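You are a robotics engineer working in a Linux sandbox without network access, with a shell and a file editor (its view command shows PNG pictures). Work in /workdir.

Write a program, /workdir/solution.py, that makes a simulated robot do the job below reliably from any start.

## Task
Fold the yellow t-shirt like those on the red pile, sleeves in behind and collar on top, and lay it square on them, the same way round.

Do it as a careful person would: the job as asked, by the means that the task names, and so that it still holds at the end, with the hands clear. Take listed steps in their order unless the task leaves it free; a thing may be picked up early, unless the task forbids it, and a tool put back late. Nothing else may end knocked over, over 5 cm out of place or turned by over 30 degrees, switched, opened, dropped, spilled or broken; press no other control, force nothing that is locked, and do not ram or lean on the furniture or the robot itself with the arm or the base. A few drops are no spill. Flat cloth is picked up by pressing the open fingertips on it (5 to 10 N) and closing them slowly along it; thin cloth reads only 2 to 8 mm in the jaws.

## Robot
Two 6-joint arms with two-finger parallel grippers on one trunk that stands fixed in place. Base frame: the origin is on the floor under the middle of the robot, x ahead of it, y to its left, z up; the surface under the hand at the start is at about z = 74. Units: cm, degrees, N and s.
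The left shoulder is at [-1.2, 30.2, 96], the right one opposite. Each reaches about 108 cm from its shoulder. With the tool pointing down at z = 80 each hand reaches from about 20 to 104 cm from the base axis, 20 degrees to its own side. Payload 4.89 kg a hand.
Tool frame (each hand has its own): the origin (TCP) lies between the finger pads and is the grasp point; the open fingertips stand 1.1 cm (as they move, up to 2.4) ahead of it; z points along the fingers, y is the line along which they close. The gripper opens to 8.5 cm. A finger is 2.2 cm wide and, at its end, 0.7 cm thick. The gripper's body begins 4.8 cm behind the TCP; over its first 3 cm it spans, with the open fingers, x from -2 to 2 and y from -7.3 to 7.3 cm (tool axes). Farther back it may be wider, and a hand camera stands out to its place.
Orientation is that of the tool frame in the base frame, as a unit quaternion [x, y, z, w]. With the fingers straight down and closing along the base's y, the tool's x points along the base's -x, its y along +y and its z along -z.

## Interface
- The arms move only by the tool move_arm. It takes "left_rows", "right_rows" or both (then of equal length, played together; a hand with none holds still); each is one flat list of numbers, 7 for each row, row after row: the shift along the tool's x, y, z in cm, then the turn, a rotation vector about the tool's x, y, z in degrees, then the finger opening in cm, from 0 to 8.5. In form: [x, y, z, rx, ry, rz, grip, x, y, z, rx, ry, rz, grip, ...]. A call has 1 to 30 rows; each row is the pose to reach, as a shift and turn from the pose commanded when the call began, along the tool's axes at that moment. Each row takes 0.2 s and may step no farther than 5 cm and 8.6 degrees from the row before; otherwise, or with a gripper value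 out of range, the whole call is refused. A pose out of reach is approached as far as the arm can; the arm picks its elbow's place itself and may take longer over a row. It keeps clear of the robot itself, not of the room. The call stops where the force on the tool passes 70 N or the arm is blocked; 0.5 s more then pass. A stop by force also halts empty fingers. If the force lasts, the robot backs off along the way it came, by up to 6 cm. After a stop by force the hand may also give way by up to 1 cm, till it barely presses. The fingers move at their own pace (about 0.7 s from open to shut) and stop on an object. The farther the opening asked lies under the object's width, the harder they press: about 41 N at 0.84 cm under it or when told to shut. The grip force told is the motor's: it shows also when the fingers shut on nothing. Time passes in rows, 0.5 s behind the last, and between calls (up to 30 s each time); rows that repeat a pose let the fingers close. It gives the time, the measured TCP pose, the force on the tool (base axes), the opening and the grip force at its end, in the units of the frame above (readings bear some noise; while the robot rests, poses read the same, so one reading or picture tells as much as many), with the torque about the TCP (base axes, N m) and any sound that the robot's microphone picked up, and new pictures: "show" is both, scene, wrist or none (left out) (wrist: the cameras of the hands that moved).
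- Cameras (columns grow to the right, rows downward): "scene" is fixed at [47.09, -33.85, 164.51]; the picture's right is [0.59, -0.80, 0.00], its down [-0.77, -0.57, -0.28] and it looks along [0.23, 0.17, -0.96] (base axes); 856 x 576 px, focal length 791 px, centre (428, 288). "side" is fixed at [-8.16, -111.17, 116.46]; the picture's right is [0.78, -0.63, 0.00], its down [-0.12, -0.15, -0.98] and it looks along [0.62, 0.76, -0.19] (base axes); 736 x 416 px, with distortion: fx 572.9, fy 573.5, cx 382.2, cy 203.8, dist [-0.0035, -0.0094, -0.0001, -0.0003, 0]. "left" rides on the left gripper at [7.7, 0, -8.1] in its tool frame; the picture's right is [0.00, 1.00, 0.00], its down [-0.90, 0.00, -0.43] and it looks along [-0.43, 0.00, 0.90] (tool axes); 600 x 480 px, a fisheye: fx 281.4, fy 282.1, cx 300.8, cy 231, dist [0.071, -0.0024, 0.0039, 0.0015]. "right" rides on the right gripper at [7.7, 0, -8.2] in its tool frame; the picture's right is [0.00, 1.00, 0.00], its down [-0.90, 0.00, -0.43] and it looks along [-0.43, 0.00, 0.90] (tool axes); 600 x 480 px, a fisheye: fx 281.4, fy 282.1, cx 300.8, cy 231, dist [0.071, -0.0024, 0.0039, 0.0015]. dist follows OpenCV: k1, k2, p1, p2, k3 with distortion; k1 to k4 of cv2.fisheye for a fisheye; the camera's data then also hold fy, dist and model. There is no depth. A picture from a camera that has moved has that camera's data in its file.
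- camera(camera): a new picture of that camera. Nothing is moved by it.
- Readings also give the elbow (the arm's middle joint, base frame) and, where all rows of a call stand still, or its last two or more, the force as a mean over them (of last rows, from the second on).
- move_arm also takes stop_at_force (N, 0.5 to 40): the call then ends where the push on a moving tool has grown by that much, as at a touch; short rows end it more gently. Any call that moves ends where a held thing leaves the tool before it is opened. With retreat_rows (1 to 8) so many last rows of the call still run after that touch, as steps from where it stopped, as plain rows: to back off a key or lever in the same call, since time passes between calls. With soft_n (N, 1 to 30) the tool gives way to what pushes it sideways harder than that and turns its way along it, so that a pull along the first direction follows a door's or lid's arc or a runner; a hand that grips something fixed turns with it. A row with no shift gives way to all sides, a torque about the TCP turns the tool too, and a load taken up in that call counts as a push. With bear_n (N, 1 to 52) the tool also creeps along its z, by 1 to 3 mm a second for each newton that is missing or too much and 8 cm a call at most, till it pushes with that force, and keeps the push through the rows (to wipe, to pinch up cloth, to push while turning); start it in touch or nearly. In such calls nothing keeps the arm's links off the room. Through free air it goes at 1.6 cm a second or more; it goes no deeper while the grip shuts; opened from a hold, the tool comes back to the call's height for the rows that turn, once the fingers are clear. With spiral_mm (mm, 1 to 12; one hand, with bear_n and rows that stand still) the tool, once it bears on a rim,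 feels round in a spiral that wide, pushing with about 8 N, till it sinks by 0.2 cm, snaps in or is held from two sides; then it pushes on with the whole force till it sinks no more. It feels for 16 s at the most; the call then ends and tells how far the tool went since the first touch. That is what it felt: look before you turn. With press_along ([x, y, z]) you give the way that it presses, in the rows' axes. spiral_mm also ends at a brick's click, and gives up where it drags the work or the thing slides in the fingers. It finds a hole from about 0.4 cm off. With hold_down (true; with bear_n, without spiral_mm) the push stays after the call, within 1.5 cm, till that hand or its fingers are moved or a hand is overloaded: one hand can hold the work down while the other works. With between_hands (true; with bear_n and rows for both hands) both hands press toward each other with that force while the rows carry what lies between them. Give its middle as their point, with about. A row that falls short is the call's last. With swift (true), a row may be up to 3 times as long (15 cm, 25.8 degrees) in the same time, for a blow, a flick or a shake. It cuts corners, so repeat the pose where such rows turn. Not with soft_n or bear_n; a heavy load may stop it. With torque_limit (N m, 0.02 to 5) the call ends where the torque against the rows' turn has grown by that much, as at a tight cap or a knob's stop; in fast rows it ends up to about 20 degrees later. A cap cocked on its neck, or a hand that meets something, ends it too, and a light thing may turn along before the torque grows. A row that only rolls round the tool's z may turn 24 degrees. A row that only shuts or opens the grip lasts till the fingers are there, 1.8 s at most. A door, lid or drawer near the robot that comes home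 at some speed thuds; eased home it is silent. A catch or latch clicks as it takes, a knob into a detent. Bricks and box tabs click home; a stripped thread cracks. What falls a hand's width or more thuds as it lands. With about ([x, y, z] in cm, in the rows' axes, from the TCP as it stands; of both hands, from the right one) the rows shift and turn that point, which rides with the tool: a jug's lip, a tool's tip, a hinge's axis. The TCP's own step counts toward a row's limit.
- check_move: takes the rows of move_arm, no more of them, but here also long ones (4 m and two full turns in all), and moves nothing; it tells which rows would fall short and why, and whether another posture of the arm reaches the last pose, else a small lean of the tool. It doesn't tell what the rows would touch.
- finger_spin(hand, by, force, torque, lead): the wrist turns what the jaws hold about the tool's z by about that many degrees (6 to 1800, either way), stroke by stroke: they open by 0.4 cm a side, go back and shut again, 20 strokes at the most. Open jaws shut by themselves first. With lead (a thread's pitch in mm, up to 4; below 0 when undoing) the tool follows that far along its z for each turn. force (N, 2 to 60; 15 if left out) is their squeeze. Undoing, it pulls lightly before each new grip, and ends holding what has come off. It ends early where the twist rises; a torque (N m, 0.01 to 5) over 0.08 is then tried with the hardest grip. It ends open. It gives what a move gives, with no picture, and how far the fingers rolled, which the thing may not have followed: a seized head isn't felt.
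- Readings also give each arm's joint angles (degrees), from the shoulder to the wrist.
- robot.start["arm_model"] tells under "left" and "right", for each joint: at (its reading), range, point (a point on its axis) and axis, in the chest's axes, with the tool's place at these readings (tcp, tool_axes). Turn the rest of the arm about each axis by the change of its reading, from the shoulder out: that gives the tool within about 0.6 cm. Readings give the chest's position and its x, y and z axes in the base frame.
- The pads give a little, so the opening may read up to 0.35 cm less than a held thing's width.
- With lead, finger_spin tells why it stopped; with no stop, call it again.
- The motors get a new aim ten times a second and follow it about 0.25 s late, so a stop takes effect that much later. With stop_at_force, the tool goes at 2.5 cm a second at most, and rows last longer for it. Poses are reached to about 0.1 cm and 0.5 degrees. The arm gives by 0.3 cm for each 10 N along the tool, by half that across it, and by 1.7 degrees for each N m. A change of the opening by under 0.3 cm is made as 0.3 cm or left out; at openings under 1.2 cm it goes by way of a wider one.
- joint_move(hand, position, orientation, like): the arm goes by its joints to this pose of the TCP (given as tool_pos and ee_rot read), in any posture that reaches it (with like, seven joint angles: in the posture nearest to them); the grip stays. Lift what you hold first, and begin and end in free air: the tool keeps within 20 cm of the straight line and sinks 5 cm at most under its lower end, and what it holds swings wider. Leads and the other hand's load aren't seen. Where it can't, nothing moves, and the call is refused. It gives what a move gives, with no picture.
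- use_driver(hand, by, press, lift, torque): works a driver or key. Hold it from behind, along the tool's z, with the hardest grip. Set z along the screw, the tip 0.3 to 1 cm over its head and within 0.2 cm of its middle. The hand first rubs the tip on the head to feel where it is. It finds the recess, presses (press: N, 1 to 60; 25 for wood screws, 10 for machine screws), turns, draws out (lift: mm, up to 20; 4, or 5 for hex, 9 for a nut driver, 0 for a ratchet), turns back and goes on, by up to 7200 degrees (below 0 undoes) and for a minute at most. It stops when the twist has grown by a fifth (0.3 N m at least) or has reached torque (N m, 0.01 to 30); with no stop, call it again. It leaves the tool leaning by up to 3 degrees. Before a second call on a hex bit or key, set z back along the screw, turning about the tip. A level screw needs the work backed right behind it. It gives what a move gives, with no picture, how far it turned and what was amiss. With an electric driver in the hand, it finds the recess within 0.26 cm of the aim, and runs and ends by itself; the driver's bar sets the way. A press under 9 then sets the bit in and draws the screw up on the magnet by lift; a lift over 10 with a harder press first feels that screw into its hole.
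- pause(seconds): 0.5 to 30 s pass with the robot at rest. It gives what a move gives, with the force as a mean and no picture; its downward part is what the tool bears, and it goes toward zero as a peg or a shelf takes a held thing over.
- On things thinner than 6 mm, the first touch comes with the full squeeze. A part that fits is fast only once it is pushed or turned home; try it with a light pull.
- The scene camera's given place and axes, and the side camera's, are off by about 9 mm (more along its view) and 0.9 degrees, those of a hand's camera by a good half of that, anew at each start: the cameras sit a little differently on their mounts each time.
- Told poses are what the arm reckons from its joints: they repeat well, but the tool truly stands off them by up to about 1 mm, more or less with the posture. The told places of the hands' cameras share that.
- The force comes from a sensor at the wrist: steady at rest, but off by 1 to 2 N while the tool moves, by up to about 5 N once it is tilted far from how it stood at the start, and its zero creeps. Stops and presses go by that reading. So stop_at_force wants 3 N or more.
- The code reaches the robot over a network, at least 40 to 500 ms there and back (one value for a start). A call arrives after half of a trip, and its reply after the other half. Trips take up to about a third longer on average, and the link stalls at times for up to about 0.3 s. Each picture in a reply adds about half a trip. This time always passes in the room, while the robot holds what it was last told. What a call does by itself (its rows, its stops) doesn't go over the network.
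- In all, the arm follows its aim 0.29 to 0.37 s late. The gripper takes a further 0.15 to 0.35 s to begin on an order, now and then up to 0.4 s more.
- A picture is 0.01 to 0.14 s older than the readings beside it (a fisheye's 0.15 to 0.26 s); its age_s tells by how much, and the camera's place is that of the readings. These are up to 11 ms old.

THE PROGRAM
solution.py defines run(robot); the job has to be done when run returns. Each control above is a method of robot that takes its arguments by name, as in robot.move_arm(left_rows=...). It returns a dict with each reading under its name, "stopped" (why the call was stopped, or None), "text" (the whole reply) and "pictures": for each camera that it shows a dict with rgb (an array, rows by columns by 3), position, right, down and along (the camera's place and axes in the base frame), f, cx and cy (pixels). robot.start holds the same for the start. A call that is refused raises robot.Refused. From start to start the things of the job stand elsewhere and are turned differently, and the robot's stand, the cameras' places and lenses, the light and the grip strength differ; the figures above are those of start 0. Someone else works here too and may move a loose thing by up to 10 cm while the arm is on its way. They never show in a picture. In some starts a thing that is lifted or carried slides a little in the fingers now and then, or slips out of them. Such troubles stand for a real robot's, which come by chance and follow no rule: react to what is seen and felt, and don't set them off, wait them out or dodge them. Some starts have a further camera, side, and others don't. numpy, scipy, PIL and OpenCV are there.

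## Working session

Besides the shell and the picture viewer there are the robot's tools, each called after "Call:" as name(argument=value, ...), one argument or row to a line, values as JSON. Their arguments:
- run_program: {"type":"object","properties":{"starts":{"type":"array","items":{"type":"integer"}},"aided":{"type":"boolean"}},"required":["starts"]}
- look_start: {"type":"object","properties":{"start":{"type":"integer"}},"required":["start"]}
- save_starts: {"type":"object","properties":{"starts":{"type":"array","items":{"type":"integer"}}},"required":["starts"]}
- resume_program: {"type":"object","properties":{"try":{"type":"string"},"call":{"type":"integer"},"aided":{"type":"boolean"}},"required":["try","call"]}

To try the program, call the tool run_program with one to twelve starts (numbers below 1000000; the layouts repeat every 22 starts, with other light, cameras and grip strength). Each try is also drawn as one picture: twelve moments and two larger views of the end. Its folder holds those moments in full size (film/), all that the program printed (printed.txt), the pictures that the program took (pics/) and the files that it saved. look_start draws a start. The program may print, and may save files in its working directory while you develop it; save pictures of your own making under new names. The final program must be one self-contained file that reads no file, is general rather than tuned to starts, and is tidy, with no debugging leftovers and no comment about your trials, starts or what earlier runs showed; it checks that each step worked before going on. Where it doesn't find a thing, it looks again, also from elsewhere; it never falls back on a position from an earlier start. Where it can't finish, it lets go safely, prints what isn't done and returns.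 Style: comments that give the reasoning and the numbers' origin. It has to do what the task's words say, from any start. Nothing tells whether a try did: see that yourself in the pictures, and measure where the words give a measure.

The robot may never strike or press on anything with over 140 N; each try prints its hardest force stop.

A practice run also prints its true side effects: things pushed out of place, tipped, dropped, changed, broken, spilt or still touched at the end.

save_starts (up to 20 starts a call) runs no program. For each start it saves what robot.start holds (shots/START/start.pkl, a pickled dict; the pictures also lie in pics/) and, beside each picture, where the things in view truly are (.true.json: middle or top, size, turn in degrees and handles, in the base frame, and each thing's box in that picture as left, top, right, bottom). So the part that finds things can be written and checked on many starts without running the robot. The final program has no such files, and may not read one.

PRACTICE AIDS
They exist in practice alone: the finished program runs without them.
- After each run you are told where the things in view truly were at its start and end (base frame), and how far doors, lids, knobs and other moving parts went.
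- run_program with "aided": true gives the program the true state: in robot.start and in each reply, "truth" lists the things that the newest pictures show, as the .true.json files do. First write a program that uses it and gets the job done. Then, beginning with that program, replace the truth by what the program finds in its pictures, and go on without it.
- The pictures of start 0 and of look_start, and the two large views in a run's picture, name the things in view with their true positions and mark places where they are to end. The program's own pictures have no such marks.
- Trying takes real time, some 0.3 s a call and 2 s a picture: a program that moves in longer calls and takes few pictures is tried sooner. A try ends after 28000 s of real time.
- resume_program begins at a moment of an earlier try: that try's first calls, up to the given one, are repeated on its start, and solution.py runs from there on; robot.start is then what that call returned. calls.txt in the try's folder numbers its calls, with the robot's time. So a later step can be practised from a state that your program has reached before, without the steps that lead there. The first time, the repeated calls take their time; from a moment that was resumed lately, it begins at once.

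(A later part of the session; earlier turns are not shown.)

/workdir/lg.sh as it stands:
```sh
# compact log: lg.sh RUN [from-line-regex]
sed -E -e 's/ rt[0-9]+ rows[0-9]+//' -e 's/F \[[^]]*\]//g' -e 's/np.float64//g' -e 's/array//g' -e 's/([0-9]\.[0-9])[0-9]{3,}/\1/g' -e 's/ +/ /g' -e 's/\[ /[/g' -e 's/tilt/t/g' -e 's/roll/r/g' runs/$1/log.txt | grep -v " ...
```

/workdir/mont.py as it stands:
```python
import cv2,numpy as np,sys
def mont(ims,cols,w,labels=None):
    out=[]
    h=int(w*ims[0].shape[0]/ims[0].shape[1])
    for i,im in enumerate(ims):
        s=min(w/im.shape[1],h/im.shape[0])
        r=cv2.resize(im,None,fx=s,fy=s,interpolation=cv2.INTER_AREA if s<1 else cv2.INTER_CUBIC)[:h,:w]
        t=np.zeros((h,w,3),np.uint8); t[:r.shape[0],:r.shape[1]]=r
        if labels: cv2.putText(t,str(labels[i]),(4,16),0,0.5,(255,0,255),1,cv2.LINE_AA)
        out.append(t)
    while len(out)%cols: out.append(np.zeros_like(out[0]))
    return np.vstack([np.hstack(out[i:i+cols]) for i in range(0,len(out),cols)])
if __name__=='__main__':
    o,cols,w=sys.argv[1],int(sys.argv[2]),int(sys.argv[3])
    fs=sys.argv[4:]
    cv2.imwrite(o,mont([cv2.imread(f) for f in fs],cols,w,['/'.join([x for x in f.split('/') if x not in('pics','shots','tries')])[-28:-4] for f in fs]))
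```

```bash
cd /workdir && sh lg.sh 067_start212 | sed -n 75,200p | cut -c1-420
```

```text
follow [454.9 433.6] [-0.2 -0.2]
layout [35.5 3.9] 96.7 0.8 {-1: (1.9), 1: (3.0)} {-1: (24.2), 1: (26.2)} False 1597.44
t234.4 l [46.9 9.8 0.5] t21 r8 w2.96 r [56. 42.6 2. ] t1 r80 w3.01 stopped in row 20 (right hand): the force on the tool passed its limit at 70 N (the readings are from a
 SHORT right [56. 42.4 2. ] [56. 42.7 4.4] left joints allow a turn about the tool's z of: [180.0, -160.0] | right joints allow a turn about the tool's z of: [250.0, -90.
TROUBLE stopped in row 20 (right hand): the force on the tool passed its limit at 70 N (the readings are from after the stop); the commanded pose is now the measured one 
t236.6 l [46.9 9.8 9.4] t20 r8 w2.37 r [55.9 42.7 10.7] t0 r80 w2.43 
 TEXT stops so far: 1, the hardest at 70 N
t240.4 l [36.2 -34. 25.9] t0 r-9 w8.48 r [38.9 22.4 49.8] t5 r-34 w8.51 
 TEXT stops so far: 1, the hardest at 70 N
follow [447.2 437.6] [0.2 -0.8]
layout [35.6 3.9] 96.8 0.8 {-1: (1.9), 1: (3.1)} {-1: (24.3), 1: (26.1)} False 1595.08
t247.9 l [20.7 5.6 0.4] t9 r-8 w0.40 r [8.1 39.5 0.9] t42 r2 w0.35 
 TEXT stops so far: 1, the hardest at 70 N
shift [4. -1.4 0. ] -0.0 2.5
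t255.0 l [63.1 10.9 42.1] t53 r22 w0.32 r [73.9 42.7 53.9] t11 r2 w0.35 
 TEXT stops so far: 1, the hardest at 70 N
t260.6 l [22.1 6.1 2.8] t9 r-14 w0.32 r [9.3 39.2 3.1] t38 r-45 w0.35 
 TEXT stops so far: 1, the hardest at 70 N
t263.0 l [22.1 6.1 11.6] t11 r-14 w2.53 r [9.3 39.2 12.3] t38 r-58 w2.56 
 TEXT stops so far: 1, the hardest at 70 N
t266.6 l [36. -34. 26.] t0 r-9 w8.51 r [38.8 22.2 49.7] t6 r-34 w8.51 
 TEXT stops so far: 1, the hardest at 70 N
follow [446.5 438.4] [0.2 -0.8]
layout [36.3 4.1] 96.9 1.0 {-1: (1.3), 1: (2.4)} {-1: (24.6), 1: (26.4)} False 1629.88
t276.9 l [21.2 5.4 0.3] t5 r-8 w0.35 r [8.9 38.8 0.8] t39 r12 w0.45 
 TEXT stops so far: 1, the hardest at 70 N
shift [4. -1.4 0. ] -0.0 2.5
t284.2 l [63.1 10.8 42. ] t53 r22 w0.35 r [73.7 42.8 54.1] t11 r2 w0.45 
 TEXT stops so far: 1, the hardest at 70 N
t289.9 l [22.3 6. 2.5] t8 r-14 w0.35 r [9.1 39.5 3.3] t39 r-45 w0.45 
 TEXT stops so far: 1, the hardest at 70 N
t292.1 l [22.4 6. 11.4] t11 r-14 w2.56 r [9.1 39.5 12.6] t41 r-59 w2.53 
 TEXT stops so far: 1, the hardest at 70 N
t295.7 l [36.1 -34. 25.8] t0 r-9 w8.48 r [38.8 22.4 49.7] t6 r-34 w8.51 
 TEXT stops so far: 1, the hardest at 70 N
follow [447. 439.] [0.2 -0.8]
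layout [36. 0.3] 97.0 3.1 {-1: (5.1), 1: (5.8)} {-1: (24.6), 1: (25.9)} False 1544.08
t306.2 l [50. 9.9 0.7] t21 r10 w0.32 r [55.4 43.5 0.2] t0 r80 w0.40 
 TEXT stops so far: 1, the hardest at 70 N
shift [4. -1.4 0. ] -0.0 2.5
t314.8 l [63. 10.6 42.9] t53 r22 w0.32 r [74. 42.7 54.2] t12 r2 w0.35 
 TEXT stops so far: 1, the hardest at 70 N
t320.4 l [22.1 6.2 2.8] t9 r-13 w0.32 r [9.2 39.1 3.3] t38 r-45 w0.35 
 TEXT stops so far: 1, the hardest at 70 N
t322.8 l [22.2 6.2 11.6] t11 r-14 w2.53 r [9.2 39.2 12.6] t38 r-58 w2.56 
 TEXT stops so far: 1, the hardest at 70 N
t326.4 l [36. -34.1 25.9] t0 r-9 w8.51 r [38.9 22.2 49.7] t6 r-35 w8.51 
 TEXT stops so far: 1, the hardest at 70 N
follow [440.7 438.6] [0.5 -1. ]
layout [32.3 5.5] 93.4 1.1 {-1: (2.2), 1: (4.0)} {-1: (26.0), 1: (27.4)} True 1604.04
t331.9 l [18.5 6.8 0.4] t20 r-13 w4.00 r [5.1 40.3 4.8] t66 r7 w4.03 stopped in row 20 (right hand): the arm was blocked (forearm on something outside); the commanded pos
 SHORT right [7.3 38.6 1.4] [6.8 38.9 5.7] left joints allow a turn about the tool's z of: [160.0, -180.0] | right joints allow a turn about the tool's z of: [180.0, -160
TROUBLE stopped in row 20 (right hand): the arm was blocked (forearm on something outside); the commanded pose is now the measured one 
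t334.9 l [18.4 6.9 8.8] t12 r-13 w2.56 r [5.1 40.4 13.7] t59 r23 w2.43 
 TEXT the right forearm leant on something, up to 85 N | hardest press of base, trunk or arm so far: 65 N | stops so far: 2, the hardest at 70 N
t338.5 l [36.1 -34. 26.3] t0 r-9 w8.51 r [38.7 22.3 49.7] t6 r-34 w8.48 
 TEXT hardest press of base, trunk or arm so far: 65 N | stops so far: 2, the hardest at 70 N
follow [440. 438.6] [0.5 -1. ]
layout [31.7 5.5] 92.3 0.9 {-1: (2.2), 1: (4.7)} {-1: (26.0), 1: (27.3)} True 1577.0
t343.4 l [17.8 7.4 2.9] t12 r-4 w4.00 r [5.4 40.4 4.1] t64 r6 w4.03 stopped in row 19 (right hand): the arm was blocked; the commanded pose is now the measured one
 SHORT right [7.3 38.9 1.4] [7.2 39.1 5.1] right hand out of reach, approached as far as the arm can: row 18 (row 18: joint 3 at its end (1 is at the shoulder); short by 
 SHORT left [17.9 6.9 2.2] [17.9 6.9 5.3] right hand out of reach, approached as far as the arm can: row 18 (row 18: joint 3 at its end (1 is at the shoulder); short by 1
TROUBLE stopped in row 19 (right hand): the arm was blocked; the commanded pose is now the measured one 
t345.6 l [17.7 7.3 11.9] t17 r-3 w2.48 r [5.4 40.4 13.6] t57 r15 w2.53 
 TEXT the right forearm leant on something, up to 11 N | hardest press of base, trunk or arm so far: 65 N | stops so far: 3, the hardest at 70 N
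t349.2 l [35.8 -34. 25.9] t0 r-10 w8.51 r [38.7 22.3 49.8] t6 r-35 w8.51 
 TEXT hardest press of base, trunk or arm so far: 65 N | stops so far: 3, the hardest at 70 N
follow [440.7 438.2] [0.5 -1. ]
layout [31.6 5.5] 92.4 0.9 {-1: (2.2), 1: (4.6)} {-1: (26.0), 1: (27.3)} True 1577.52
t354.5 l [17.5 7.2 2.2] t14 r-4 w4.00 r [5.1 40.7 8.8] t74 r6 w4.00 stopped in row 18 (right hand): the arm was blocked; the commanded pose is now the measured one
 SHORT right [7.2 39.1 1.4] [6.9 39.2 9.4] right hand out of reach, approached as far as the arm can: row 17 (row 17: joint 3 at its end (1 is at the shoulder); short by 
 SHORT left [17.6 6.9 2.2] [17.6 6.6 4.5] right hand out of reach, approached as far as the arm can: row 17 (row 17: joint 3 at its end (1 is at the shoulder); short by 0
TROUBLE stopped in row 18 (right hand): the arm was blocked; the commanded pose is now the measured one 
t357.3 l [17.4 7.5 2.8] t14 r-4 w2.53 r [5.3 40.7 9.9] t76 r8 w2.48 
 SHORT right [6.8 39.3 19.4] [7.2 39.2 10.5] right hand out of reach, approached as far as the arm can: row 2 (row 2: joint 3 at its end (1 is at the shoulder); short by 
 SHORT left [18. 6.6 13.4] [17.6 6.9 5.1] right hand out of reach, approached as far as the arm can: row 2 (row 2: joint 3 at its end (1 is at the shoulder); short by 0.4
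 TEXT the right forearm leant on something, up to 79 N | hardest press of base, trunk or arm so far: 65 N | stops so far: 4, the hardest at 70 N
TROUBLE an arm fell short of its aim 
t358.5 l [17.4 7.4 3.3] t14 r-4 w2.53 r [5.5 40.6 10.7] t78 r10 w2.48 
 SHORT right [7. 39.4 20.7] [7.3 39.1 11.1] right hand out of reach, approached as far as the arm can: row 2 (row 2: joint 3 at its end (1 is at the shoulder); short by 0
 SHORT left [17.9 6.9 14. ] [17.7 6.8 5.6] right hand out of reach, approached as far as the arm can: row 2 (row 2: joint 3 at its end (1 is at the shoulder); short by 0.
 TEXT the right forearm leant on something, up to 97 N | hardest press of base, trunk or arm so far: 65 N | stops so far: 4, the hardest at 70 N
TROUBLE an arm fell short of its aim 
t360.3 l [17.4 7.5 3.7] t14 r-4 w2.53 r [5.3 40.4 11.5] t80 r13 w2.48 stopped in row 3 (right hand): the arm was blocked; the commanded pose is now the measured one
 SHORT right [7.1 39.3 21.4] [7.2 38.9 11.9] right hand out of reach, approached as far as the arm can: row 2 (row 2: joint 3 at its end (1 is at the shoulder); short by 
 SHORT left [17.9 6.8 14.5] [17.7 7. 6. ] right hand out of reach, approached as far as the arm can: row 2 (row 2: joint 3 at its end (1 is at the shoulder); short by 0.3
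TROUBLE stopped in row 3 (right hand): the arm was blocked; the commanded pose is now the measured one 
t361.5 l [17.4 7.5 4.2] t14 r-4 w2.53 r [5.6 40.5 12. ] t81 r15 w2.48 
 SHORT right [7. 39.1 22.2] [7.5 39. 12.4] right hand out of reach, approached as far as the arm can: row 2 (row 2: joint 3 at its end (1 is at the shoulder); short by 0.
 SHORT left [17.9 6.9 14.9] [17.7 6.9 6.5] right hand out of reach, approached as far as the arm can: row 2 (row 2: joint 3 at its end (1 is at the shoulder); short by 0.
 TEXT the right forearm leant on something, up to 56 N | hardest press of base, trunk or arm so far: 65 N | stops so far: 5, the hardest at 70 N
TROUBLE an arm fell short of its aim 
t362.7 l [17.5 7.5 4.5] t15 r-4 w2.53 r [5.7 40.4 12.6] t82 r18 w2.48 
 SHORT right [7.2 39.2 22.8] [7.5 38.9 12.9] right hand out of reach, approached as far as the arm can: row 2 (row 2: joint 3 at its end (1 is at the shoulder); short by 
 SHORT left [17.9 6.9 15.4] [17.8 7. 6.8] right hand out of reach, approached as far as the arm can: row 2 (row 2: joint 3 at its end (1 is at the shoulder); short by 0.2
 TEXT the right forearm leant on something, up to 63 N | hardest press of base, trunk or arm so far: 65 N | stops so far: 5, the hardest at 70 N
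TROUBLE an arm fell short of its aim 
t364.0 l [17.5 7.5 4.9] t15 r-4 w2.53 r [5.8 40.3 13.1] t83 r22 w2.48 
 SHORT right [7.3 39.2 23.4] [7.7 38.8 13.3] right hand out of reach, approached as far as the arm can: row 2 (row 2: joint 3 at its end (1 is at the shoulder); short by 
 SHORT left [17.9 6.9 15.7] [17.8 6.9 7.2] right hand out of reach, approached as far as the arm can: row 2 (row 2: joint 3 at its end (1 is at the shoulder); short by 0.
 TEXT the right forearm leant on something, up to 73 N | hardest press of base, trunk or arm so far: 65 N | stops so far: 5, the hardest at 70 N
TROUBLE an arm fell short of its aim 
t368.2 l [17.4 7.5 13.8] t18 r-5 w2.53 r [5.7 40.5 21.1] t55 r85 w2.48 
 SHORT right [7.4 39. 23.9] [7.3 39.3 22.5] left joints allow a turn about the tool's z of: [170.0, -180.0] | right joints allow a turn about the tool's z of: [260.0, -90
 TEXT the right forearm leant on something, up to 78 N | hardest press of base, trunk or arm so far: 65 N | stops so far: 5, the hardest at 70 N
t373.1 l [36. -34. 26.] t0 r-10 w8.48 r [39. 22.4 49.5] t6 r-34 w8.51 
 TEXT hardest press of base, trunk or arm so far: 65 N | stops so far: 5, the hardest at 70 N
follow [441.3 437.9] [0.5 -1. ]
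layout [31.1 5.5] 91.6 0.8 {-1: (2.4), 1: (5.3)} {-1: (26.0), 1: (27.1)} True 1544.72
t378.8 l [17.4 7.8 2.4] t18 r-4 w4.00 r [5. 40.6 8.7] t74 r5 w4.00 stopped in row 18 (right hand): the arm was blocked; the commanded pose is now the measured one
 SHORT right [7.1 39. 1.4] [6.8 39.1 9.3] right hand out of reach, approached as far as the arm can: row 17 (row 17: joint 3 at its end (1 is at the shoulder); short by 0
 SHORT left [17.6 7.2 2.2] [17.6 7. 4.7] right hand out of reach, approached as far as the arm can: row 17 (row 17: joint 3 at its end (1 is at the shoulder); short by 0.
TROUBLE stopped in row 18 (right hand): the arm was blocked; the commanded pose is now the measured one 
t381.8 l [17.4 7.9 3.1] t17 r-4 w2.48 r [5.2 40.6 9.7] t76 r7 w2.48 
 SHORT right [6.7 39.2 19.3] [7. 39.1 10.2] right hand out of reach, approached as far as the arm can: row 2 (row 2: joint 3 at its end (1 is at the shoulder); short by 0
 SHORT left [17.9 7.2 13.7] [17.6 7.2 5.4] right hand out of reach, approached as far as the arm can: row 2 (row 2: joint 3 at its end (1 is at the shoulder); short by 0.
 TEXT the right forearm leant on something, up to 79 N | hardest press of base, trunk or arm so far: 65 N | stops so far: 6, the hardest at 70 N
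TROUBLE an arm fell short of its aim 
t383.0 l [17.4 7.9 3.7] t17 r-5 w2.48 r [5.5 40.6 10.6] t78 r9 w2.48 
 SHORT right [6.8 39.3 20.4] [7.3 39.1 11.1] right hand out of reach, approached as far as the arm can: row 2 (row 2: joint 3 at its end (1 is at the shoulder); short by 
 SHORT left [17.8 7.3 14.3] [17.7 7.3 5.9] right hand out of reach, approached as far as the arm can: row 2 (row 2: joint 3 at its end (1 is at the shoulder); short by 0.
 TEXT the right forearm leant on something, up to 94 N | hardest press of base, trunk or arm so far: 65 N | stops so far: 6, the hardest at 70 N
TROUBLE an arm fell short of its aim 
t385.2 l [17.4 8. 4. ] t17 r-5 w2.48 r [5.4 40.5 11.2] t79 r12 w2.48 stopped in row 3 (right hand): the arm was blocked; the commanded pose is now the measured one
 SHORT right [7.1 39.3 21.3] [7.2 39. 11.6] right hand out of reach, approached as far as the arm can: row 2 (row 2: joint 3 at its end (1 is at the shoulder); short by 0
 SHORT left [17.9 7.3 14.9] [17.7 7.3 6.3] right hand out of reach, approached as far as the arm can: row 2 (row 2: joint 3 at its end (1 is at the shoulder); short by 0.
```

```bash
cd /workdir && cat src/b_shapes.py; cat devhooks.py; cat lg.sh; ls runs/067_start212 runs/067_start212/film
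```

```text
# ---------------------------------------------------------------- shapes

def find_table(picture, height):
    """The table's corner next to the shirt, and the direction along its near edge (base frame).

    The top is greener than the floor and the wall; both edges are found as
    the straight lines over which that steps up most.
    """
    view = TopView(picture, picture.place[:2] - 90, picture.place[:2] + 90, height, 2.0)
    shirt, pile = view.shirt(), view.pile()
    if view.area(shirt) < 60 or view.area(pile) < 100:
        return None
    middle = view.grid[shirt].mean(0)
    plain = view.seen & ~ndimage.binary_dilation(shirt | pile, iterations=3)
    green = np.clip(-0.75 * view.redness - 0.25 * view.blueness, -0.12, 0.02)
    offsets = np.arange(-55, 0, 0.5)

    def edge(inward, span):
        points = middle + offsets[:, None, None] * inward + span[None, :, None] * left_of(inward)
        values, valid = view.sample(green, points), view.sample(plain, points) > 0.99
        steps = np.where(valid[6:] & valid[:-6], values[6:] - values[:-6], 0).mean(1)
        steps = ndimage.gaussian_filter1d(steps, 2)
        return steps.max(), offsets[3 + steps.argmax()]

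    ahead = angle_of(middle)
    _, angle = max((edge(heading(a), np.arange(-70, 15))[0], a) for a in ahead + np.arange(-60, 30, 1.0))
    inward = heading(angle)
    along = -left_of(inward)
    near_step, near = edge(inward, np.arange(-40, 15))
    end_step, end = edge(along, np.arange(near + 3, near + 45))
    if min(near_step, end_step) < 0.012:
        return None
    return middle + near * inward + end * along, along


def near_edge(view, x):
    """The table's near edge beside x, looked for within 2.5 cm of where the working frame has it."""
    green = np.clip(-0.75 * view.redness - 0.25 * view.blueness, -0.12, 0.02)
    plain = view.seen & ~ndimage.binary_dilation(view.shirt(), iterations=int(view.scale))
    ys = np.arange(-3, 3, 0.1)
    points = np.dstack(np.meshgrid(x + np.arange(-20, 20.0), ys))
    values, valid = view.sample(green, points), view.sample(plain, points) > 0.99
    steps = np.where(valid[10:] & valid[:-10], values[10:] - values[:-10], 0).mean(1)
    return ys[5 + ndimage.gaussian_filter1d(steps, 3).argmax()]


def spaced(polygon, step):
    """Evenly spaced points round a closed polygon."""
    ring = np.vstack([polygon, polygon[:1]])
    run = np.r_[0, np.cumsum(np.linalg.norm(np.diff(ring, axis=0), axis=1))]
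    return np.column_stack([np.interp(np.arange(0, run[-1], step), run, ring[:, k]) for k in (0, 1)])


class Tip:
    """A corner of an outline: its place, the way it points, and how far it turns (degrees)."""

    def __init__(self, place, out, turn):
        self.place, self.out, self.turn = place, out, turn
        self.depth = 0.0   # how far under the hands it hung, where that is known


def find_tips(ring, least=35):
    """Corners, judged over 3 cm of the outline to each side."""
    count = int(3.0 / TopView.STEP)
    before, after = ring - np.roll(ring, count, 0), np.roll(ring, -count, 0) - ring
    turn = np.degrees(np.arctan2(before[:, 0] * after[:, 1] - before[:, 1] * after[:, 0], (before * after).sum(1)))
    peaks = (turn == ndimage.maximum_filter1d(turn, 2 * count + 1, mode="wrap")) & (turn > least)
    return [Tip(ring[i], unit(unit(before[i]) - unit(after[i])), turn[i]) for i in np.flatnonzero(peaks)]


def triangulate(first, second, point):
    """Where a tip truly is that the first picture shows over a point of the table: where both agree."""
    patch = np.dstack([*np.meshgrid(*[np.linspace(-0.7, 0.7, 15)] * 2), np.zeros((15, 15))])
    logs = [np.log(cv2.GaussianBlur(p.rgb.astype(np.float32), (0, 0), 1.0) + 2) for p in (first, second)]
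    bluenesses = [image[..., 2] - image[..., 1] for image in logs]

    def mismatch(place):
        a, b = (cv2.remap(image, p.pixels(place + patch).astype(np.float32), None, cv2.INTER_LINEAR)
                for image, p in zip(bluenesses, (first, second)))
        return (a - b).var()

    ray = (first.place - at(point, 0)) / first.place[2]
    return min((at(point, 0) + z * ray for z in np.arange(-1.0, 9.0, 0.1)), key=mismatch)


class Layout:
    """The shirt's pattern fitted to its outline, lying open with the collar away from the robot.

    Its own coordinates are x to the right of the middle line and y up from the
    hem. Only the named sides (-1 left, 1 right) are fitted; the other is folded in.
    """

    # Half of the outline, from the middle of the hem round to the neck, measured on the flat shirt.
    HALF = np.array([(0, 0), (16, 0), (17.3, 28.5), (19.8, 28.5), (25.6, 35.7), (14.8, 43.5), (6.4, 46), (5.3, 47.2), (0, 45.8)])
    HEM, ARMPIT, CUFF, COLLAR = HALF[[1, 2, 4, 7]]
    INSIDE = np.array([-1.2, 1.7])   # from the hem corner to where both fingers have cloth under them

    def __init__(self, view, sides=(-1, 1)):
        mask = view.shirt()
        ring = view.outline(mask)
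        pattern = spaced(np.vstack([self.HALF, self.HALF[-2:0:-1] * (-1, 1)]), 0.5)
        pattern = pattern[np.any([side * pattern[:, 0] > -self.COLLAR[0] for side in sides], axis=0)]
        body = abs(pattern[:, 0]) <= self.ARMPIT[0]
        # Sleeves lie as they fall, while the collar has to end in the middle.
        trust = np.where(body, np.where(pattern[:, 1] > self.HALF[-1, 1] - 0.5, 5.0, 1.0), 0.1)
        tree = cKDTree(ring)
        self.axis, self.origin = heading(90), ring.mean(0) - pattern.mean(0)
        for reach in np.geomspace(8, 1, 60):
            gaps, nearest = tree.query(self.place(pattern))
            weights = trust / (1 + (gaps / reach) ** 2)   # a rumpled stretch shouldn't pull the fit
            a, b = (np.average(p, 0, weights) for p in (pattern, ring[nearest]))
            m = (pattern - a).T @ ((ring[nearest] - b) * weights[:, None])
            self.axis = left_of(unit([m[0, 0] + m[1, 1], m[0, 1] - m[1, 0]]))
            self.origin = b - sides_of(self.axis) @ a
        self.ring = (ring - self.origin) @ sides_of(self.axis)
        self.area = view.area(mask)
        top = pattern[:, 1] > self.HALF[5, 1]
        self.top_misfit = np.percentile(gaps[top], 92)
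        self.misfits = {side: np.percentile(gaps[body & ~top & (side * pattern[:, 0] > 0)], 92) for side in sides}
        self.sleeves = {side: self.edge(side, self.CUFF[1], 8) for side in sides}
        # A sleeve that is 2.5 cm short has its cuff turned under, which is as bad as a rumple of 2 cm.
        self.flaws = {side: max(self.misfits[side], 0.8 * (self.CUFF[0] - self.sleeves[side])) for side in sides}
        # The print, which is on the front, covers about 40 cm2.
        self.face_up = view.area(mask & ~view.yellow()) > 10

    def place(self, points):
        return self.origin + np.asarray(points) @ sides_of(self.axis).T

    def edge(self, side, y, span=1.5):
        """How far the outline reaches to one side, about the height y."""
        return (side * self.ring[abs(self.ring[:, 1] - y) < span, 0]).max(initial=0.0)

    def holds(self, side):
        """Where to pinch a side: just inside its hem corner and its cuff's outer corner."""
        low, high = (self.ring[(self.ring[:, 1] > self.ARMPIT[1] / 2) == upper] for upper in (False, True))
        hem = low[np.argmax(low @ (side, -1))] + self.INSIDE * (side, 1)
        cuff = high[np.argmax(high @ (side, 0.15))] + (-1.4 * side, -0.2)
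        return {"left": hem, "right": cuff}


class Box:
    """A rectangle fitted to an outline's four sides; `axis` points along its length, to the collar."""

    def __init__(self, ring, axis):
        for _ in range(3):
            local = ring @ sides_of(axis)
            low, high = np.percentile(local, [3, 97], axis=0)
            local -= (low + high) / 2
            # Corners are rounded, so each side is judged by its middle 70 %.
            inner = abs(local) < 0.35 * (high - low)
            flanks = [np.polyfit(*local[(side * local[:, 0] > 0) & inner[:, 1]].T[::-1], 1) for side in (-1, 1)]
            # The fold's edge is nearly straight; the collar's end is taken at the collar's points.
            ends = np.median(local[(local[:, 1] < 0) & inner[:, 0], 1]), np.percentile(local[inner[:, 0], 1], 95)
            self.centre = sides_of(axis) @ ((low + high) / 2 + ((flanks[0][1] + flanks[1][1]) / 2, sum(ends) / 2))
            self.width, self.length = flanks[1][1] - flanks[0][1], ends[1] - ends[0]
            axis = unit(sides_of(axis) @ ((flanks[0][0] + flanks[1][0]) / 2, 1))
        self.axis, self.ring = axis, ring

    def point(self, across, along):
        """A place in the box, given in halves of its width and length."""
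        return self.centre + sides_of(self.axis) @ (across * self.width / 2, along * self.length / 2)

    def corners(self):
        return np.array([self.point(*c) for c in ((-1, -1), (1, -1), (1, 1), (-1, 1))])

    def extent(self):
        """The outline's width and length over all its bulges."""
        return np.ptp(self.ring @ sides_of(self.axis), axis=0)

    def width_at(self, down):
        """The outline's width so far from the collar's end."""
        local = (self.ring - self.point(0, 1)) @ sides_of(self.axis)
        return np.ptp(local[abs(local[:, 1] + down) < 1, 0])

    def beyond(self, points):
        """How far points lie outside the box (below 0: inside)."""
        return (abs((points - self.centre) @ sides_of(self.axis)) - (self.width / 2, self.length / 2)).max(-1)

    def follow(self, view):
        """Shift and turn the box to where it holds most red and least bare table; hidden parts don't count."""
        evidence = view.red().astype(np.float32) - view.bare()
        cells = np.arange(-17 * view.scale, 17 * view.scale + 1) / view.scale
        around, axis = self.centre + np.dstack(np.meshgrid(cells, cells)), self.axis
        fits = []
        for turn in sorted(range(-30, 31, 3), key=abs):
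            self.axis = heading(angle_of(axis) + turn)
            score = cv2.filter2D(evidence, -1, (self.beyond(around) < 0).astype(np.float32), borderType=cv2.BORDER_CONSTANT)
            if turn == 0:
                # A move must win by a strip 1.2 cm wide, which is more than this oblique view errs by.
                fits.append((view.sample(score, self.centre[None])[0] + 1.2 * self.length * view.scale ** 2, self.centre, axis))
            fits.append((score.max(), view.peak(score), self.axis))
        log("follow", np.array([fits[0][0], max(f[0] for f in fits[1:])]) / view.scale ** 2, max(fits[1:], key=lambda fit: fit[0])[1] - self.centre)  # DEV
        _, self.centre, self.axis = max(fits, key=lambda fit: fit[0])


def collar_end(view, mask):
    """The direction from a folded shirt's middle to its collar, whose seams show as fine dark lines."""
    centre, _, turn = cv2.minAreaRect(view.outline(mask).astype(np.float32))
    light = np.log(cv2.GaussianBlur(view.rgb[..., 0].astype(np.float32), (0, 0), 0.12 * view.scale) + 2)
    seams = cv2.morphologyEx(light, cv2.MORPH_BLACKHAT, disc(0.7 * view.scale))
    inner = view.depth(mask) > 1.6

    def score(way):
        patch = inner & (np.linalg.norm(view.grid - centre - 9 * way, axis=2) < 6)
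        return np.mean(seams[patch] ** 2) if patch.any() else 0.0

    return max((heading(turn + a) for a in (0, 90, 180, 270)), key=score)


def collar_offset(view, mask, box):
    """How far the collar lies beside a folded shirt's middle: its seam is an arc of 5 to 7 cm radius."""
    seams = cv2.morphologyEx(cv2.GaussianBlur(view.light(), (0, 0), 0.1 * view.scale), cv2.MORPH_BLACKHAT, disc(0.5 * view.scale))
    # Capped and rooted, a seam that is seen all along outscores one deep crease.
    seams = np.sqrt(ndimage.gaussian_filter(np.minimum(seams, 0.25) * (view.depth(mask) > 0.5), 0.2 * view.scale))
    angles = np.radians(np.arange(-60, 61, 5))
    arc = np.c_[np.sin(angles), 1 - np.cos(angles)]
    xs, ys, radii = np.meshgrid(np.arange(-6, 6.1, 0.25), np.arange(-7.5, -3.9, 0.25), (5, 6, 7))
    arcs = np.stack([xs, ys], -1)[..., None, :] + radii[..., None, None] * arc
    return xs.ravel()[view.sample(seams, box.point(0, 1) + arcs @ sides_of(box.axis).T).mean(-1).argmax()]


def faults(view, pile, allowance):
    """What keeps the shirt on the pile from being neat, given the allowance in size and place."""
    # Closing by 1 cm takes in the print's letters, which reach the fold's edge.
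    mask = ndimage.binary_fill_holes(closed(view.shirt(), view.scale))
    shirt = Box(view.outline(mask), pile.axis)
    edges = np.array([pile.beyond(shirt.point(*side)) for side in ((-1, 0), (1, 0), (0, -1), (0, 1))])
    whole = view.outline(largest(mask | opened(view.red(), 0.3 * view.scale)))
    tint = view.redness - np.median(view.redness[mask])
    # Away from the print, the rim and the collar, brightness changes by 30 % a cm only at a crease.
    plain = (view.depth(view.yellow() & (abs(tint) < 0.12)) > 0.7) & (view.depth(mask) > 1.5)
    plain &= np.linalg.norm(view.grid - shirt.point(0, 1), axis=2) > 7.5
    creases = plain & (ndimage.gaussian_gradient_magnitude(view.light(), 0.25 * view.scale) * view.scale > 0.3)
    measures = {
        "its size": (max(abs(shirt.width - pile.width), abs(shirt.length - pile.length)), allowance),
        # Seen from above, the pile's rounded edges hide about 0.5 cm of its full extent.
        "its extent": ((shirt.extent() - pile.extent()).max(), allowance + 0.5),
        "its edges": (abs(edges).max(), allowance),
        # Corners reach farther than sides; the red is looked at too, in case the pile has moved.
        "its place": (max(pile.beyond(shirt.ring).max(), shirt.beyond(whole).max()), allowance + 0.5),
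        "a part that sticks out": (shirt.beyond(shirt.ring).max(), 0.6 * allowance + 0.15),
        # The shoulders' slope alone takes 2.5 cm off the far corners.
        "its corners": (cKDTree(shirt.ring).query(shirt.corners())[0].max(), allowance + 1.3),
        "creases": (view.area(creases), 5 * allowance),
        # Of the print's 40 cm2, up to 15 go round the fold.
        "a hidden front": (40 - view.area(mask & (tint > 0.3)), 19),
        "its collar": (abs(collar_offset(view, mask, shirt)), allowance + 0.6),
    }
    show(view, [], [pile.corners(), shirt.corners()])  # DEV
    log("final", edges, shirt.width - pile.width, shirt.length - pile.length, angle_of(shirt.axis) - angle_of(pile.axis), collar_offset(view, mask, shirt))  # DEV
    print("final", edges, round(shirt.width - pile.width, 1), round(shirt.length - pile.length, 1), {k: round(float(v[0]), 1) for k, v in measures.items()})  # DEV
    return [name for name, (value, limit) in measures.items() if value > limit]
import os, time, re, pickle
_F=[]; _init=Hands.__init__
def _i(self,robot): _init(self,robot); _F.append(self)
Hands.__init__=_i
_t0=time.time(); _log=open('log.txt','a'); _n=[0]
np.set_printoptions(precision=1,suppress=True,linewidth=200)
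START=int((re.search(r'start(\d+)',os.getcwd()) or [0,0])[1])
Rig.force=lambda self,hand: np.array(self.now[hand + '_ft_force']) @ self.frame
def log(*a): print(*a,file=_log,flush=True)
def note(rig,stopped,plan):
    o=['t%.1f rt%d rows%d'%(rig.now['time_s'],time.time()-_t0,sum(len(l['left']) for l in plan.legs))]
    for h in rig.arms:
        z=rig.axes(h)[:,2]
        o+=[h[0],rig.tcp(h)+TIP*z,'tilt%d roll%d w%.2f'%(math.degrees(math.acos(min(1,-z[2]))),rig.pose(h)[6],rig.width(h)),'F',rig.force(h)]
    log(*o,stopped or '')
    for h in plan.used:
        if norm(plan.state[h][:3]-rig.tcp(h))>1: log('   SHORT',h,plan.state[h][:3],rig.tcp(h),' | '.join(l for l in rig.now['text'].split('\n') if not re.match(r'(time_s|left_|right_|chest|truth)',l))[:400])
    extra=[l for l in rig.now['text'].split('\n') if not re.match(r'(time_s|left|right|chest|truth)',l)]
    if extra and not stopped: log('   TEXT',' | '.join(extra)[:300])
    for t in rig.now.get('truth') or []:
        if 'yellow' in t['name']: log('   truth',*((np.array(t['own_corners']+[t['neck']])-rig.origin)@rig.frame),t['lies_open'],t['top_z'])
    if _F and rig.origin[2]:
        np.savez('frame.npz',o=rig.origin,f=rig.frame)
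        f=_F[0]; pickle.dump(dict(o=rig.origin,f=rig.frame,shift=rig.camera_shift,top=f.pile_top,pile=f.pile and f.pile.__dict__),open('state.pkl','wb'))
def show(view,marks=(),lines=()):
    im=view.rgb.copy(); im[~view.seen]=im[~view.seen]//2
    for x in range(-10,110,10):
        for y in range(-10,70,10): cv2.circle(im,tuple(view.cells((x,y)).astype(int)),1,(255,255,255),-1)
    for m in marks: cv2.circle(im,tuple(view.cells(m).astype(int)),3,(255,0,255),1)
    for l in lines: cv2.polylines(im,[view.cells(l).astype(np.int32)],True,(0,0,255),1)
    _n[0]+=1; cv2.imwrite('top%02d.png'%_n[0],im[::-1,:,::-1])

def resumed(robot,run):
    f=Folder(robot); z=pickle.load(open(f'/workdir/runs/{run}/state.pkl','rb')); f.rig.set_frame(z['o'],z['f']); f.rig.camera_shift=z['shift']; f.pile_top=z['top']
    f.pile=Box.__new__(Box); f.pile.__dict__.update(z['pile']); return f
RUN=int((re.search(r'/(\d+)_',os.getcwd()) or [0,0])[1])
# compact log: lg.sh RUN [from-line-regex]
sed -E -e 's/ rt[0-9]+ rows[0-9]+//' -e 's/F \[[^]]*\]//g' -e 's/np.float64//g' -e 's/array//g' -e 's/([0-9]\.[0-9])[0-9]{3,}/\1/g' -e 's/ +/ /g' -e 's/\[ /[/g' -e 's/tilt/t/g' -e 's/roll/r/g' runs/$1/log.txt | grep -v "${3:- truth}" | cut -c1-${2:-170}
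runs/067_start212:
calls.txt
film
film.png
frame.npz
log.txt
pics
printed.txt
solution.py
state.pkl
top01.png
top02.png
top03.png
top04.png
top05.png
top06.png
top07.png
top08.png
top09.png
top10.png
top11.png
top12.png
top13.png
top14.png
top15.png
top16.png
top17.png
top18.png
top19.png
top20.png
top21.png
top22.png
top23.png
top24.png
top25.png

runs/067_start212/film:
00_0s.png
01_22s.png
02_47s.png
03_67s.png
04_88s.png
05_112s.png
06_138s.png
07_191s.png
08_234s.png
09_277s.png
10_355s.png
11_410s.png
```

```bash
cd /workdir && cat tv.py; python3 tv.py 4 400 067_start212:11,12,13,14,15,16,17,18,19,20,21,22
```

```text
"""tv.py COLS W RUN:i,j : saved top views, cropped to the yellow"""
import sys,cv2,numpy as np,glob
from mont import mont
ims=[];lab=[];c=int(sys.argv[1]);w=int(sys.argv[2])
for a in sys.argv[3:]:
    run,idx=a.split(':'); fs=sorted(glob.glob(f'runs/{run}/top*.png'),key=lambda f:int(f.split('top')[1][:-4]))
    for i in idx.split(','):
        try: f=fs[int(i)]
        except IndexError: continue
        im=cv2.imread(f); b,g,r=[im[...,k].astype(float)+2 for k in range(3)]
        m=cv2.morphologyEx(((b/g<0.5)&(r/g<1.8)&(g>40)).astype(np.uint8),cv2.MORPH_OPEN,np.ones((7,7)))
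        if m.any():
            ys,xs=np.nonzero(m); s=int(max(np.ptp(ys),np.ptp(xs))*0.5*1.3)+5; cy,cx=(ys.min()+ys.max())//2,(xs.min()+xs.max())//2
            im=cv2.getRectSubPix(im,(2*s,2*s),(float(cx),float(cy)))
        ims.append(cv2.resize(im,(w,w),interpolation=cv2.INTER_CUBIC)); lab.append(run.replace('_start','s')+' '+f[-6:-4])
cv2.imwrite('v/a.png',mont(ims,min(c,len(ims)),w,lab))
```

View /workdir/v/a.png

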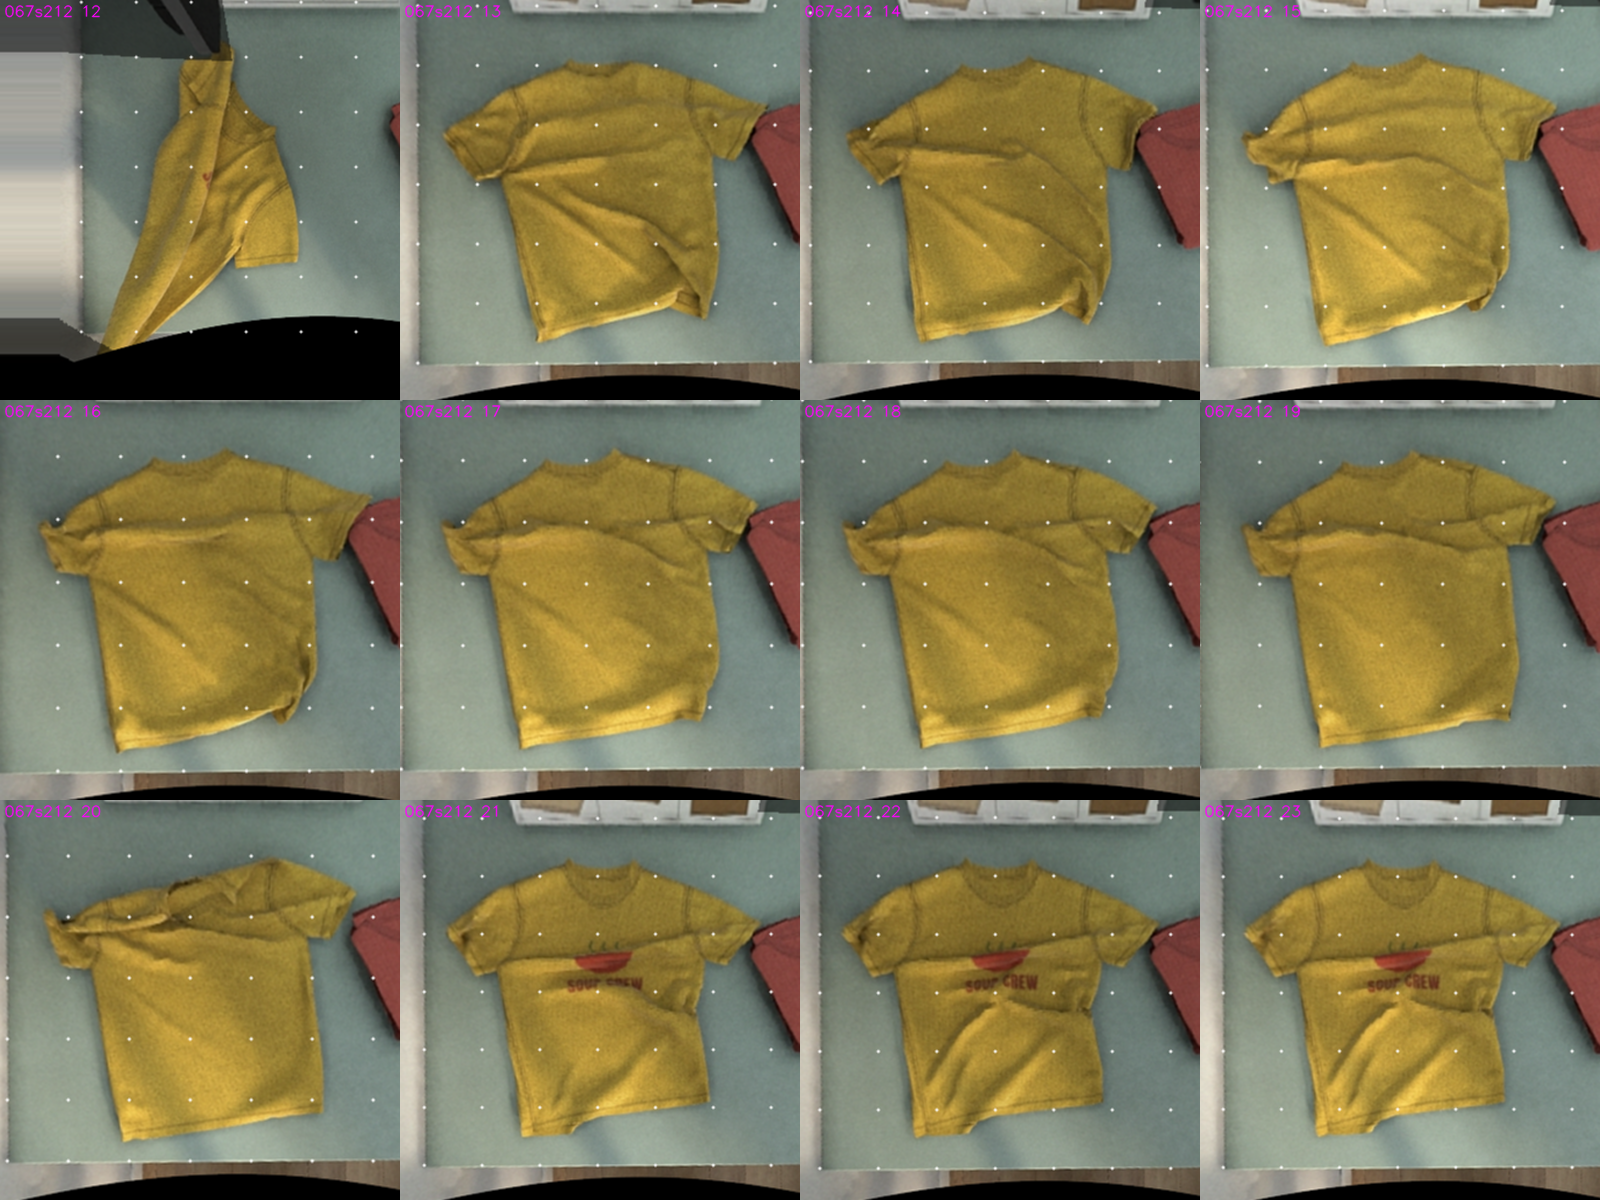

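```bash
cd /workdir && cat fin.py; python3 fin.py 067_start198 067_start219 067_start211 067_start203 067_start209 067_start200 067_start206; for s in 198 219 211 203 209 200 206; do echo == $s; sh lg.sh 067_start$s | grep -E "^(layout|shift|widths|packet|TROUBLE|edge|final| SHORT.*(reach|block)| TEXT)" ; done
```

```text
"""finals: true top height, extents, my measures"""
from dev import *
import sys,re
src=open('prof.py').read(); exec(src[src.index('def mask_of'):src.index('np.set_printoptions')])
ims=[];lab=[]
for R in sys.argv[1:]:
    fs=sorted(glob.glob(f'runs/{R}/top*.png'),key=lambda f:int(f.split('top')[1][:-4])); sh=[cv2.imread(f).shape[:2] for f in fs]
    fin=[fs[i] for i,s in enumerate(sh) if s==(480,480) and (sh[i-1]!=s or i==0)]
    L=open(f'runs/{R}/log.txt').read().split('\n'); ang=None; top=78.1
    for l in L:
        if l.startswith('pile'): ang=float(l.split(']')[1].split()[0])
        if l.startswith('   truth'): top=float(l.split()[-1])
        if l.startswith('final') and fin:
            f=fin.pop(0); r=ring_of(mask_of(f),10)
            if ang is None: ang=angle_of(Box(r,heading(90)).axis)
            loc=r@sides_of(heading(ang)); ext=np.ptp(loc,axis=0); v=[float(x) for x in l.split(']')[1].split()]
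            print(R,'top %.1f'%(top-78.1),'ext',ext,'fill %.2f'%(cv2.contourArea(r.astype(np.float32))/np.prod(ext)),'dW %.1f dL %.1f turn %.0f'%tuple(v[:3]))
            im=cv2.imread(f); M=cv2.getRotationMatrix2D((240,240),90-ang,1); ims.append(cv2.warpAffine(im,M,(480,480))[80:400,80:400]); lab.append(R.replace('_start','s')+' %.1f'%(top-78.1))
cv2.imwrite('v/a.png',mont(ims,min(7,len(ims)),270 if len(ims)>5 else 380,lab))
067_start198 top 0.0 ext [21.1  24.48] fill 0.84 dW -1.0 dL 0.0 turn -3
067_start219 top 0.0 ext [19.24 25.45] fill 0.81 dW -2.0 dL 0.8 turn 2
067_start211 top 0.0 ext [19.85 24.78] fill 0.85 dW -1.1 dL 0.8 turn -0
067_start203 top 0.0 ext [22.46 24.96] fill 0.82 dW 0.8 dL 0.8 turn -2
067_start209 top 0.0 ext [20.85 23.43] fill 0.85 dW -1.0 dL 0.3 turn 6
067_start200 top 0.0 ext [20.17 26.68] fill 0.82 dW -1.2 dL 2.5 turn -0
067_start200 top 0.0 ext [20.79 25.67] fill 0.83 dW -1.0 dL 1.0 turn 1
067_start206 top 0.0 ext [20.71 24.22] fill 0.84 dW -1.3 dL 0.6 turn 0
== 198
edge 0.5
layout [5. -12.5] 49.5 5.9 {-1: (29.3), 1: (29.2)} {-1: (9.9), 1: (13.7)} False 343.28
shift [0. -0. 0.] 8.8 13.1
layout [28.3 3.9] 89.9 0.5 {-1: (1.7), 1: (2.5)} {-1: (26.1), 1: (26.8)} False 1618.52
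shift [0. -0. 0.] 8.8 13.1
layout [29.1 4.7] 91.3 0.7 {-1: (0.8), 1: (0.9)} {-1: (25.8), 1: (26.9)} False 1711.72
layout [36.2 4.6] 90.8 {-1: (0.5)} {-1: (25.5)} {'left': (8.9), 'right': (10.5)} {'left': (9.1), 'right': (9.6)}
widths 0.1 -0.8
packet [35.3 7.3] 89.6 19.8 22.5 0.4 edge -0.0 4.4 18.1
final [-0.7 -0.3 1.1 -1.1] -0.9 0.0 -3.1 1.5
== 219
edge 1.1
layout [21.1 -18.1] 70.7 5.0 {-1: (29.0), 1: (29.4)} {-1: (10.4), 1: (13.0)} False 344.84
shift [0. -0. 0.] 2.2 5.3
layout [29. 3.2] 92.3 1.8 {-1: (2.1), 1: (2.5)} {-1: (25.6), 1: (27.5)} False 1645.2
shift [0. -0. 0.] 2.2 5.3
layout [26.5 3. ] 87.8 0.6 {-1: (1.2), 1: (0.6)} {-1: (25.4), 1: (27.8)} False 1716.4
layout [31.7 2.7] 87.3 {-1: (0.4)} {-1: (25.5)} {'left': (10.0), 'right': (10.2)} {'left': (9.1), 'right': (9.6)}
widths 0.0 -1.4
packet [33.6 6.6] 90.1 19.4 22.2 0.6 edge -0.4 4.5 17.6
final [-1.1 -0.9 -0.4 1.2] -1.9 0.7 2.3 1.5
== 211
edge 0.1
layout [15.2 -8. ] 59.6 5.1 {-1: (28.6), 1: (28.5)} {-1: (11.3), 1: (12.6)} False 347.32
shift [0. -0. 0.] 5.5 7.8
layout [26.9 2.5] 88.5 0.6 {-1: (2.0), 1: (0.8)} {-1: (26.1), 1: (25.9)} False 1637.36
layout [34.5 1.8] 87.7 {-1: (0.5)} {-1: (25.8)} {'left': (8.6), 'right': (9.2)} {'left': (9.1), 'right': (9.6)}
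widths 0.1 -0.2
packet [34.9 7.3] 89.6 20.0 21.7 0.6 edge 0.1 4.1 17.5
final [-1.2 0.1 0.4 0.4] -1.1 0.8 -0.0 0.25
== 203
edge 2.6e-15
layout [49.6 -11.3] 122.2 3.8 {-1: (28.3), 1: (28.0)} {-1: (10.7), 1: (10.2)} False 335.92
shift [0. -0. 0.] 12.0 17.5
layout [27.9 3.8] 89.3 0.9 {-1: (1.5), 1: (1.2)} {-1: (26.1), 1: (26.7)} False 1635.32
layout [34.6 3. ] 87.3 {-1: (1.2)} {-1: (25.7)} {'left': (8.2), 'right': (9.4)} {'left': (9.1), 'right': (9.6)}
widths 0.5 0.1
packet [35.1 7.7] 88.4 20.8 22.6 0.8 edge -0.0 4.0 18.6
final [-0.4 1.2 0.8 0. ] 0.7 0.8 -2.0 0.75
== 209
edge 0.4
layout [5.3 -5.4] 51.7 5.3 {-1: (28.9), 1: (29.1)} {-1: (10.5), 1: (13.0)} False 344.92
shift [0. -0. 0.] 21.7 24.2
layout [27.7 4. ] 90.0 0.8 {-1: (1.6), 1: (3.5)} {-1: (26.3), 1: (27.0)} False 1608.68
shift [0. -0. 0.] 21.7 24.2
layout [27.1 3.1] 89.5 1.2 {-1: (1.3), 1: (2.9)} {-1: (25.5), 1: (27.4)} False 1633.76
shift [0. -0. 0.] 21.7 24.2
layout [26.9 2.6] 88.6 1.1 {-1: (0.7), 1: (1.4)} {-1: (26.0), 1: (27.7)} False 1698.8
layout [35.7 2.1] 89.3 {-1: (0.8)} {-1: (26.0)} {'left': (8.9), 'right': (9.3)} {'left': (9.2), 'right': (9.7)}
widths 1.3 0.6
packet [35.7 7.1] 89.7 20.9 21.6 1.0 edge 0.1 4.2 17.3
final [-0.7 -0.4 -1.5 1.6] -0.9 0.2 6.0 -1.25
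== 200
edge 0.5
layout [14.7 -9.9] 62.3 3.9 {-1: (28.1), 1: (29.0)} {-1: (11.8), 1: (11.7)} False 348.12
shift [0.5 -0.2 0. ] 9.1 10.8
layout [27.8 4.3] 89.4 1.0 {-1: (0.7), 1: (1.4)} {-1: (25.6), 1: (26.7)} False 1645.6
layout [36.7 3.2] 91.5 {-1: (0.4)} {-1: (25.6)} {'left': (7.2), 'right': (10.6)} {'left': (9.2), 'right': (9.7)}
widths 1.0 -0.1
packet [36.4 7.1] 86.2 20.8 21.6 0.6 edge 0.1 4.2 17.3
final [-1.6 0.4 -0.3 2.8] -1.1 2.4 -0.4 1.5
TROUBLE the shirt is on the pile, but not neat, for its extent and its edges 
layout [58.2 4.7] 63.4 3.9 {-1: (23.3), 1: (22.2)} {-1: (8.8), 1: (15.5)} True 519.6
shift [0.5 -0.2 0. ] 9.2 10.9
layout [28.7 4.3] 90.5 0.6 {-1: (0.6), 1: (0.9)} {-1: (25.6), 1: (26.6)} False 1676.36
layout [35.7 4. ] 90.5 {-1: (0.4)} {-1: (24.9)} {'left': (9.3), 'right': (11.2)} {'left': (9.2), 'right': (9.7)}
widths 0.7 0.1
packet [35.9 7.9] 90.0 20.8 22.6 0.5 edge 0.1 4.0 18.5
final [-1. 0. 0.2 0.7] -1.0 0.9 0.7 1.25
== 206
edge 0.7
layout [11.1 -16.1] 57.0 5.4 {-1: (29.0), 1: (29.3)} {-1: (10.1), 1: (13.4)} False 346.24
shift [0. -0. 0.] 17.1 17.1
layout [28.7 4.7] 91.2 0.8 {-1: (0.9), 1: (0.5)} {-1: (26.7), 1: (26.9)} False 1726.36
layout [35.7 4.3] 91.2 {-1: (0.4)} {-1: (25.8)} {'left': (8.8), 'right': (10.2)} {'left': (9.1), 'right': (9.7)}
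widths 1.4 0.0
packet [34.8 7.5] 91.1 20.7 22.6 0.5 edge 2.6e-15 4.2 18.3
final [-0.1 -1.2 0.2 0.4] -1.3 0.6 0.3 -0.25
```

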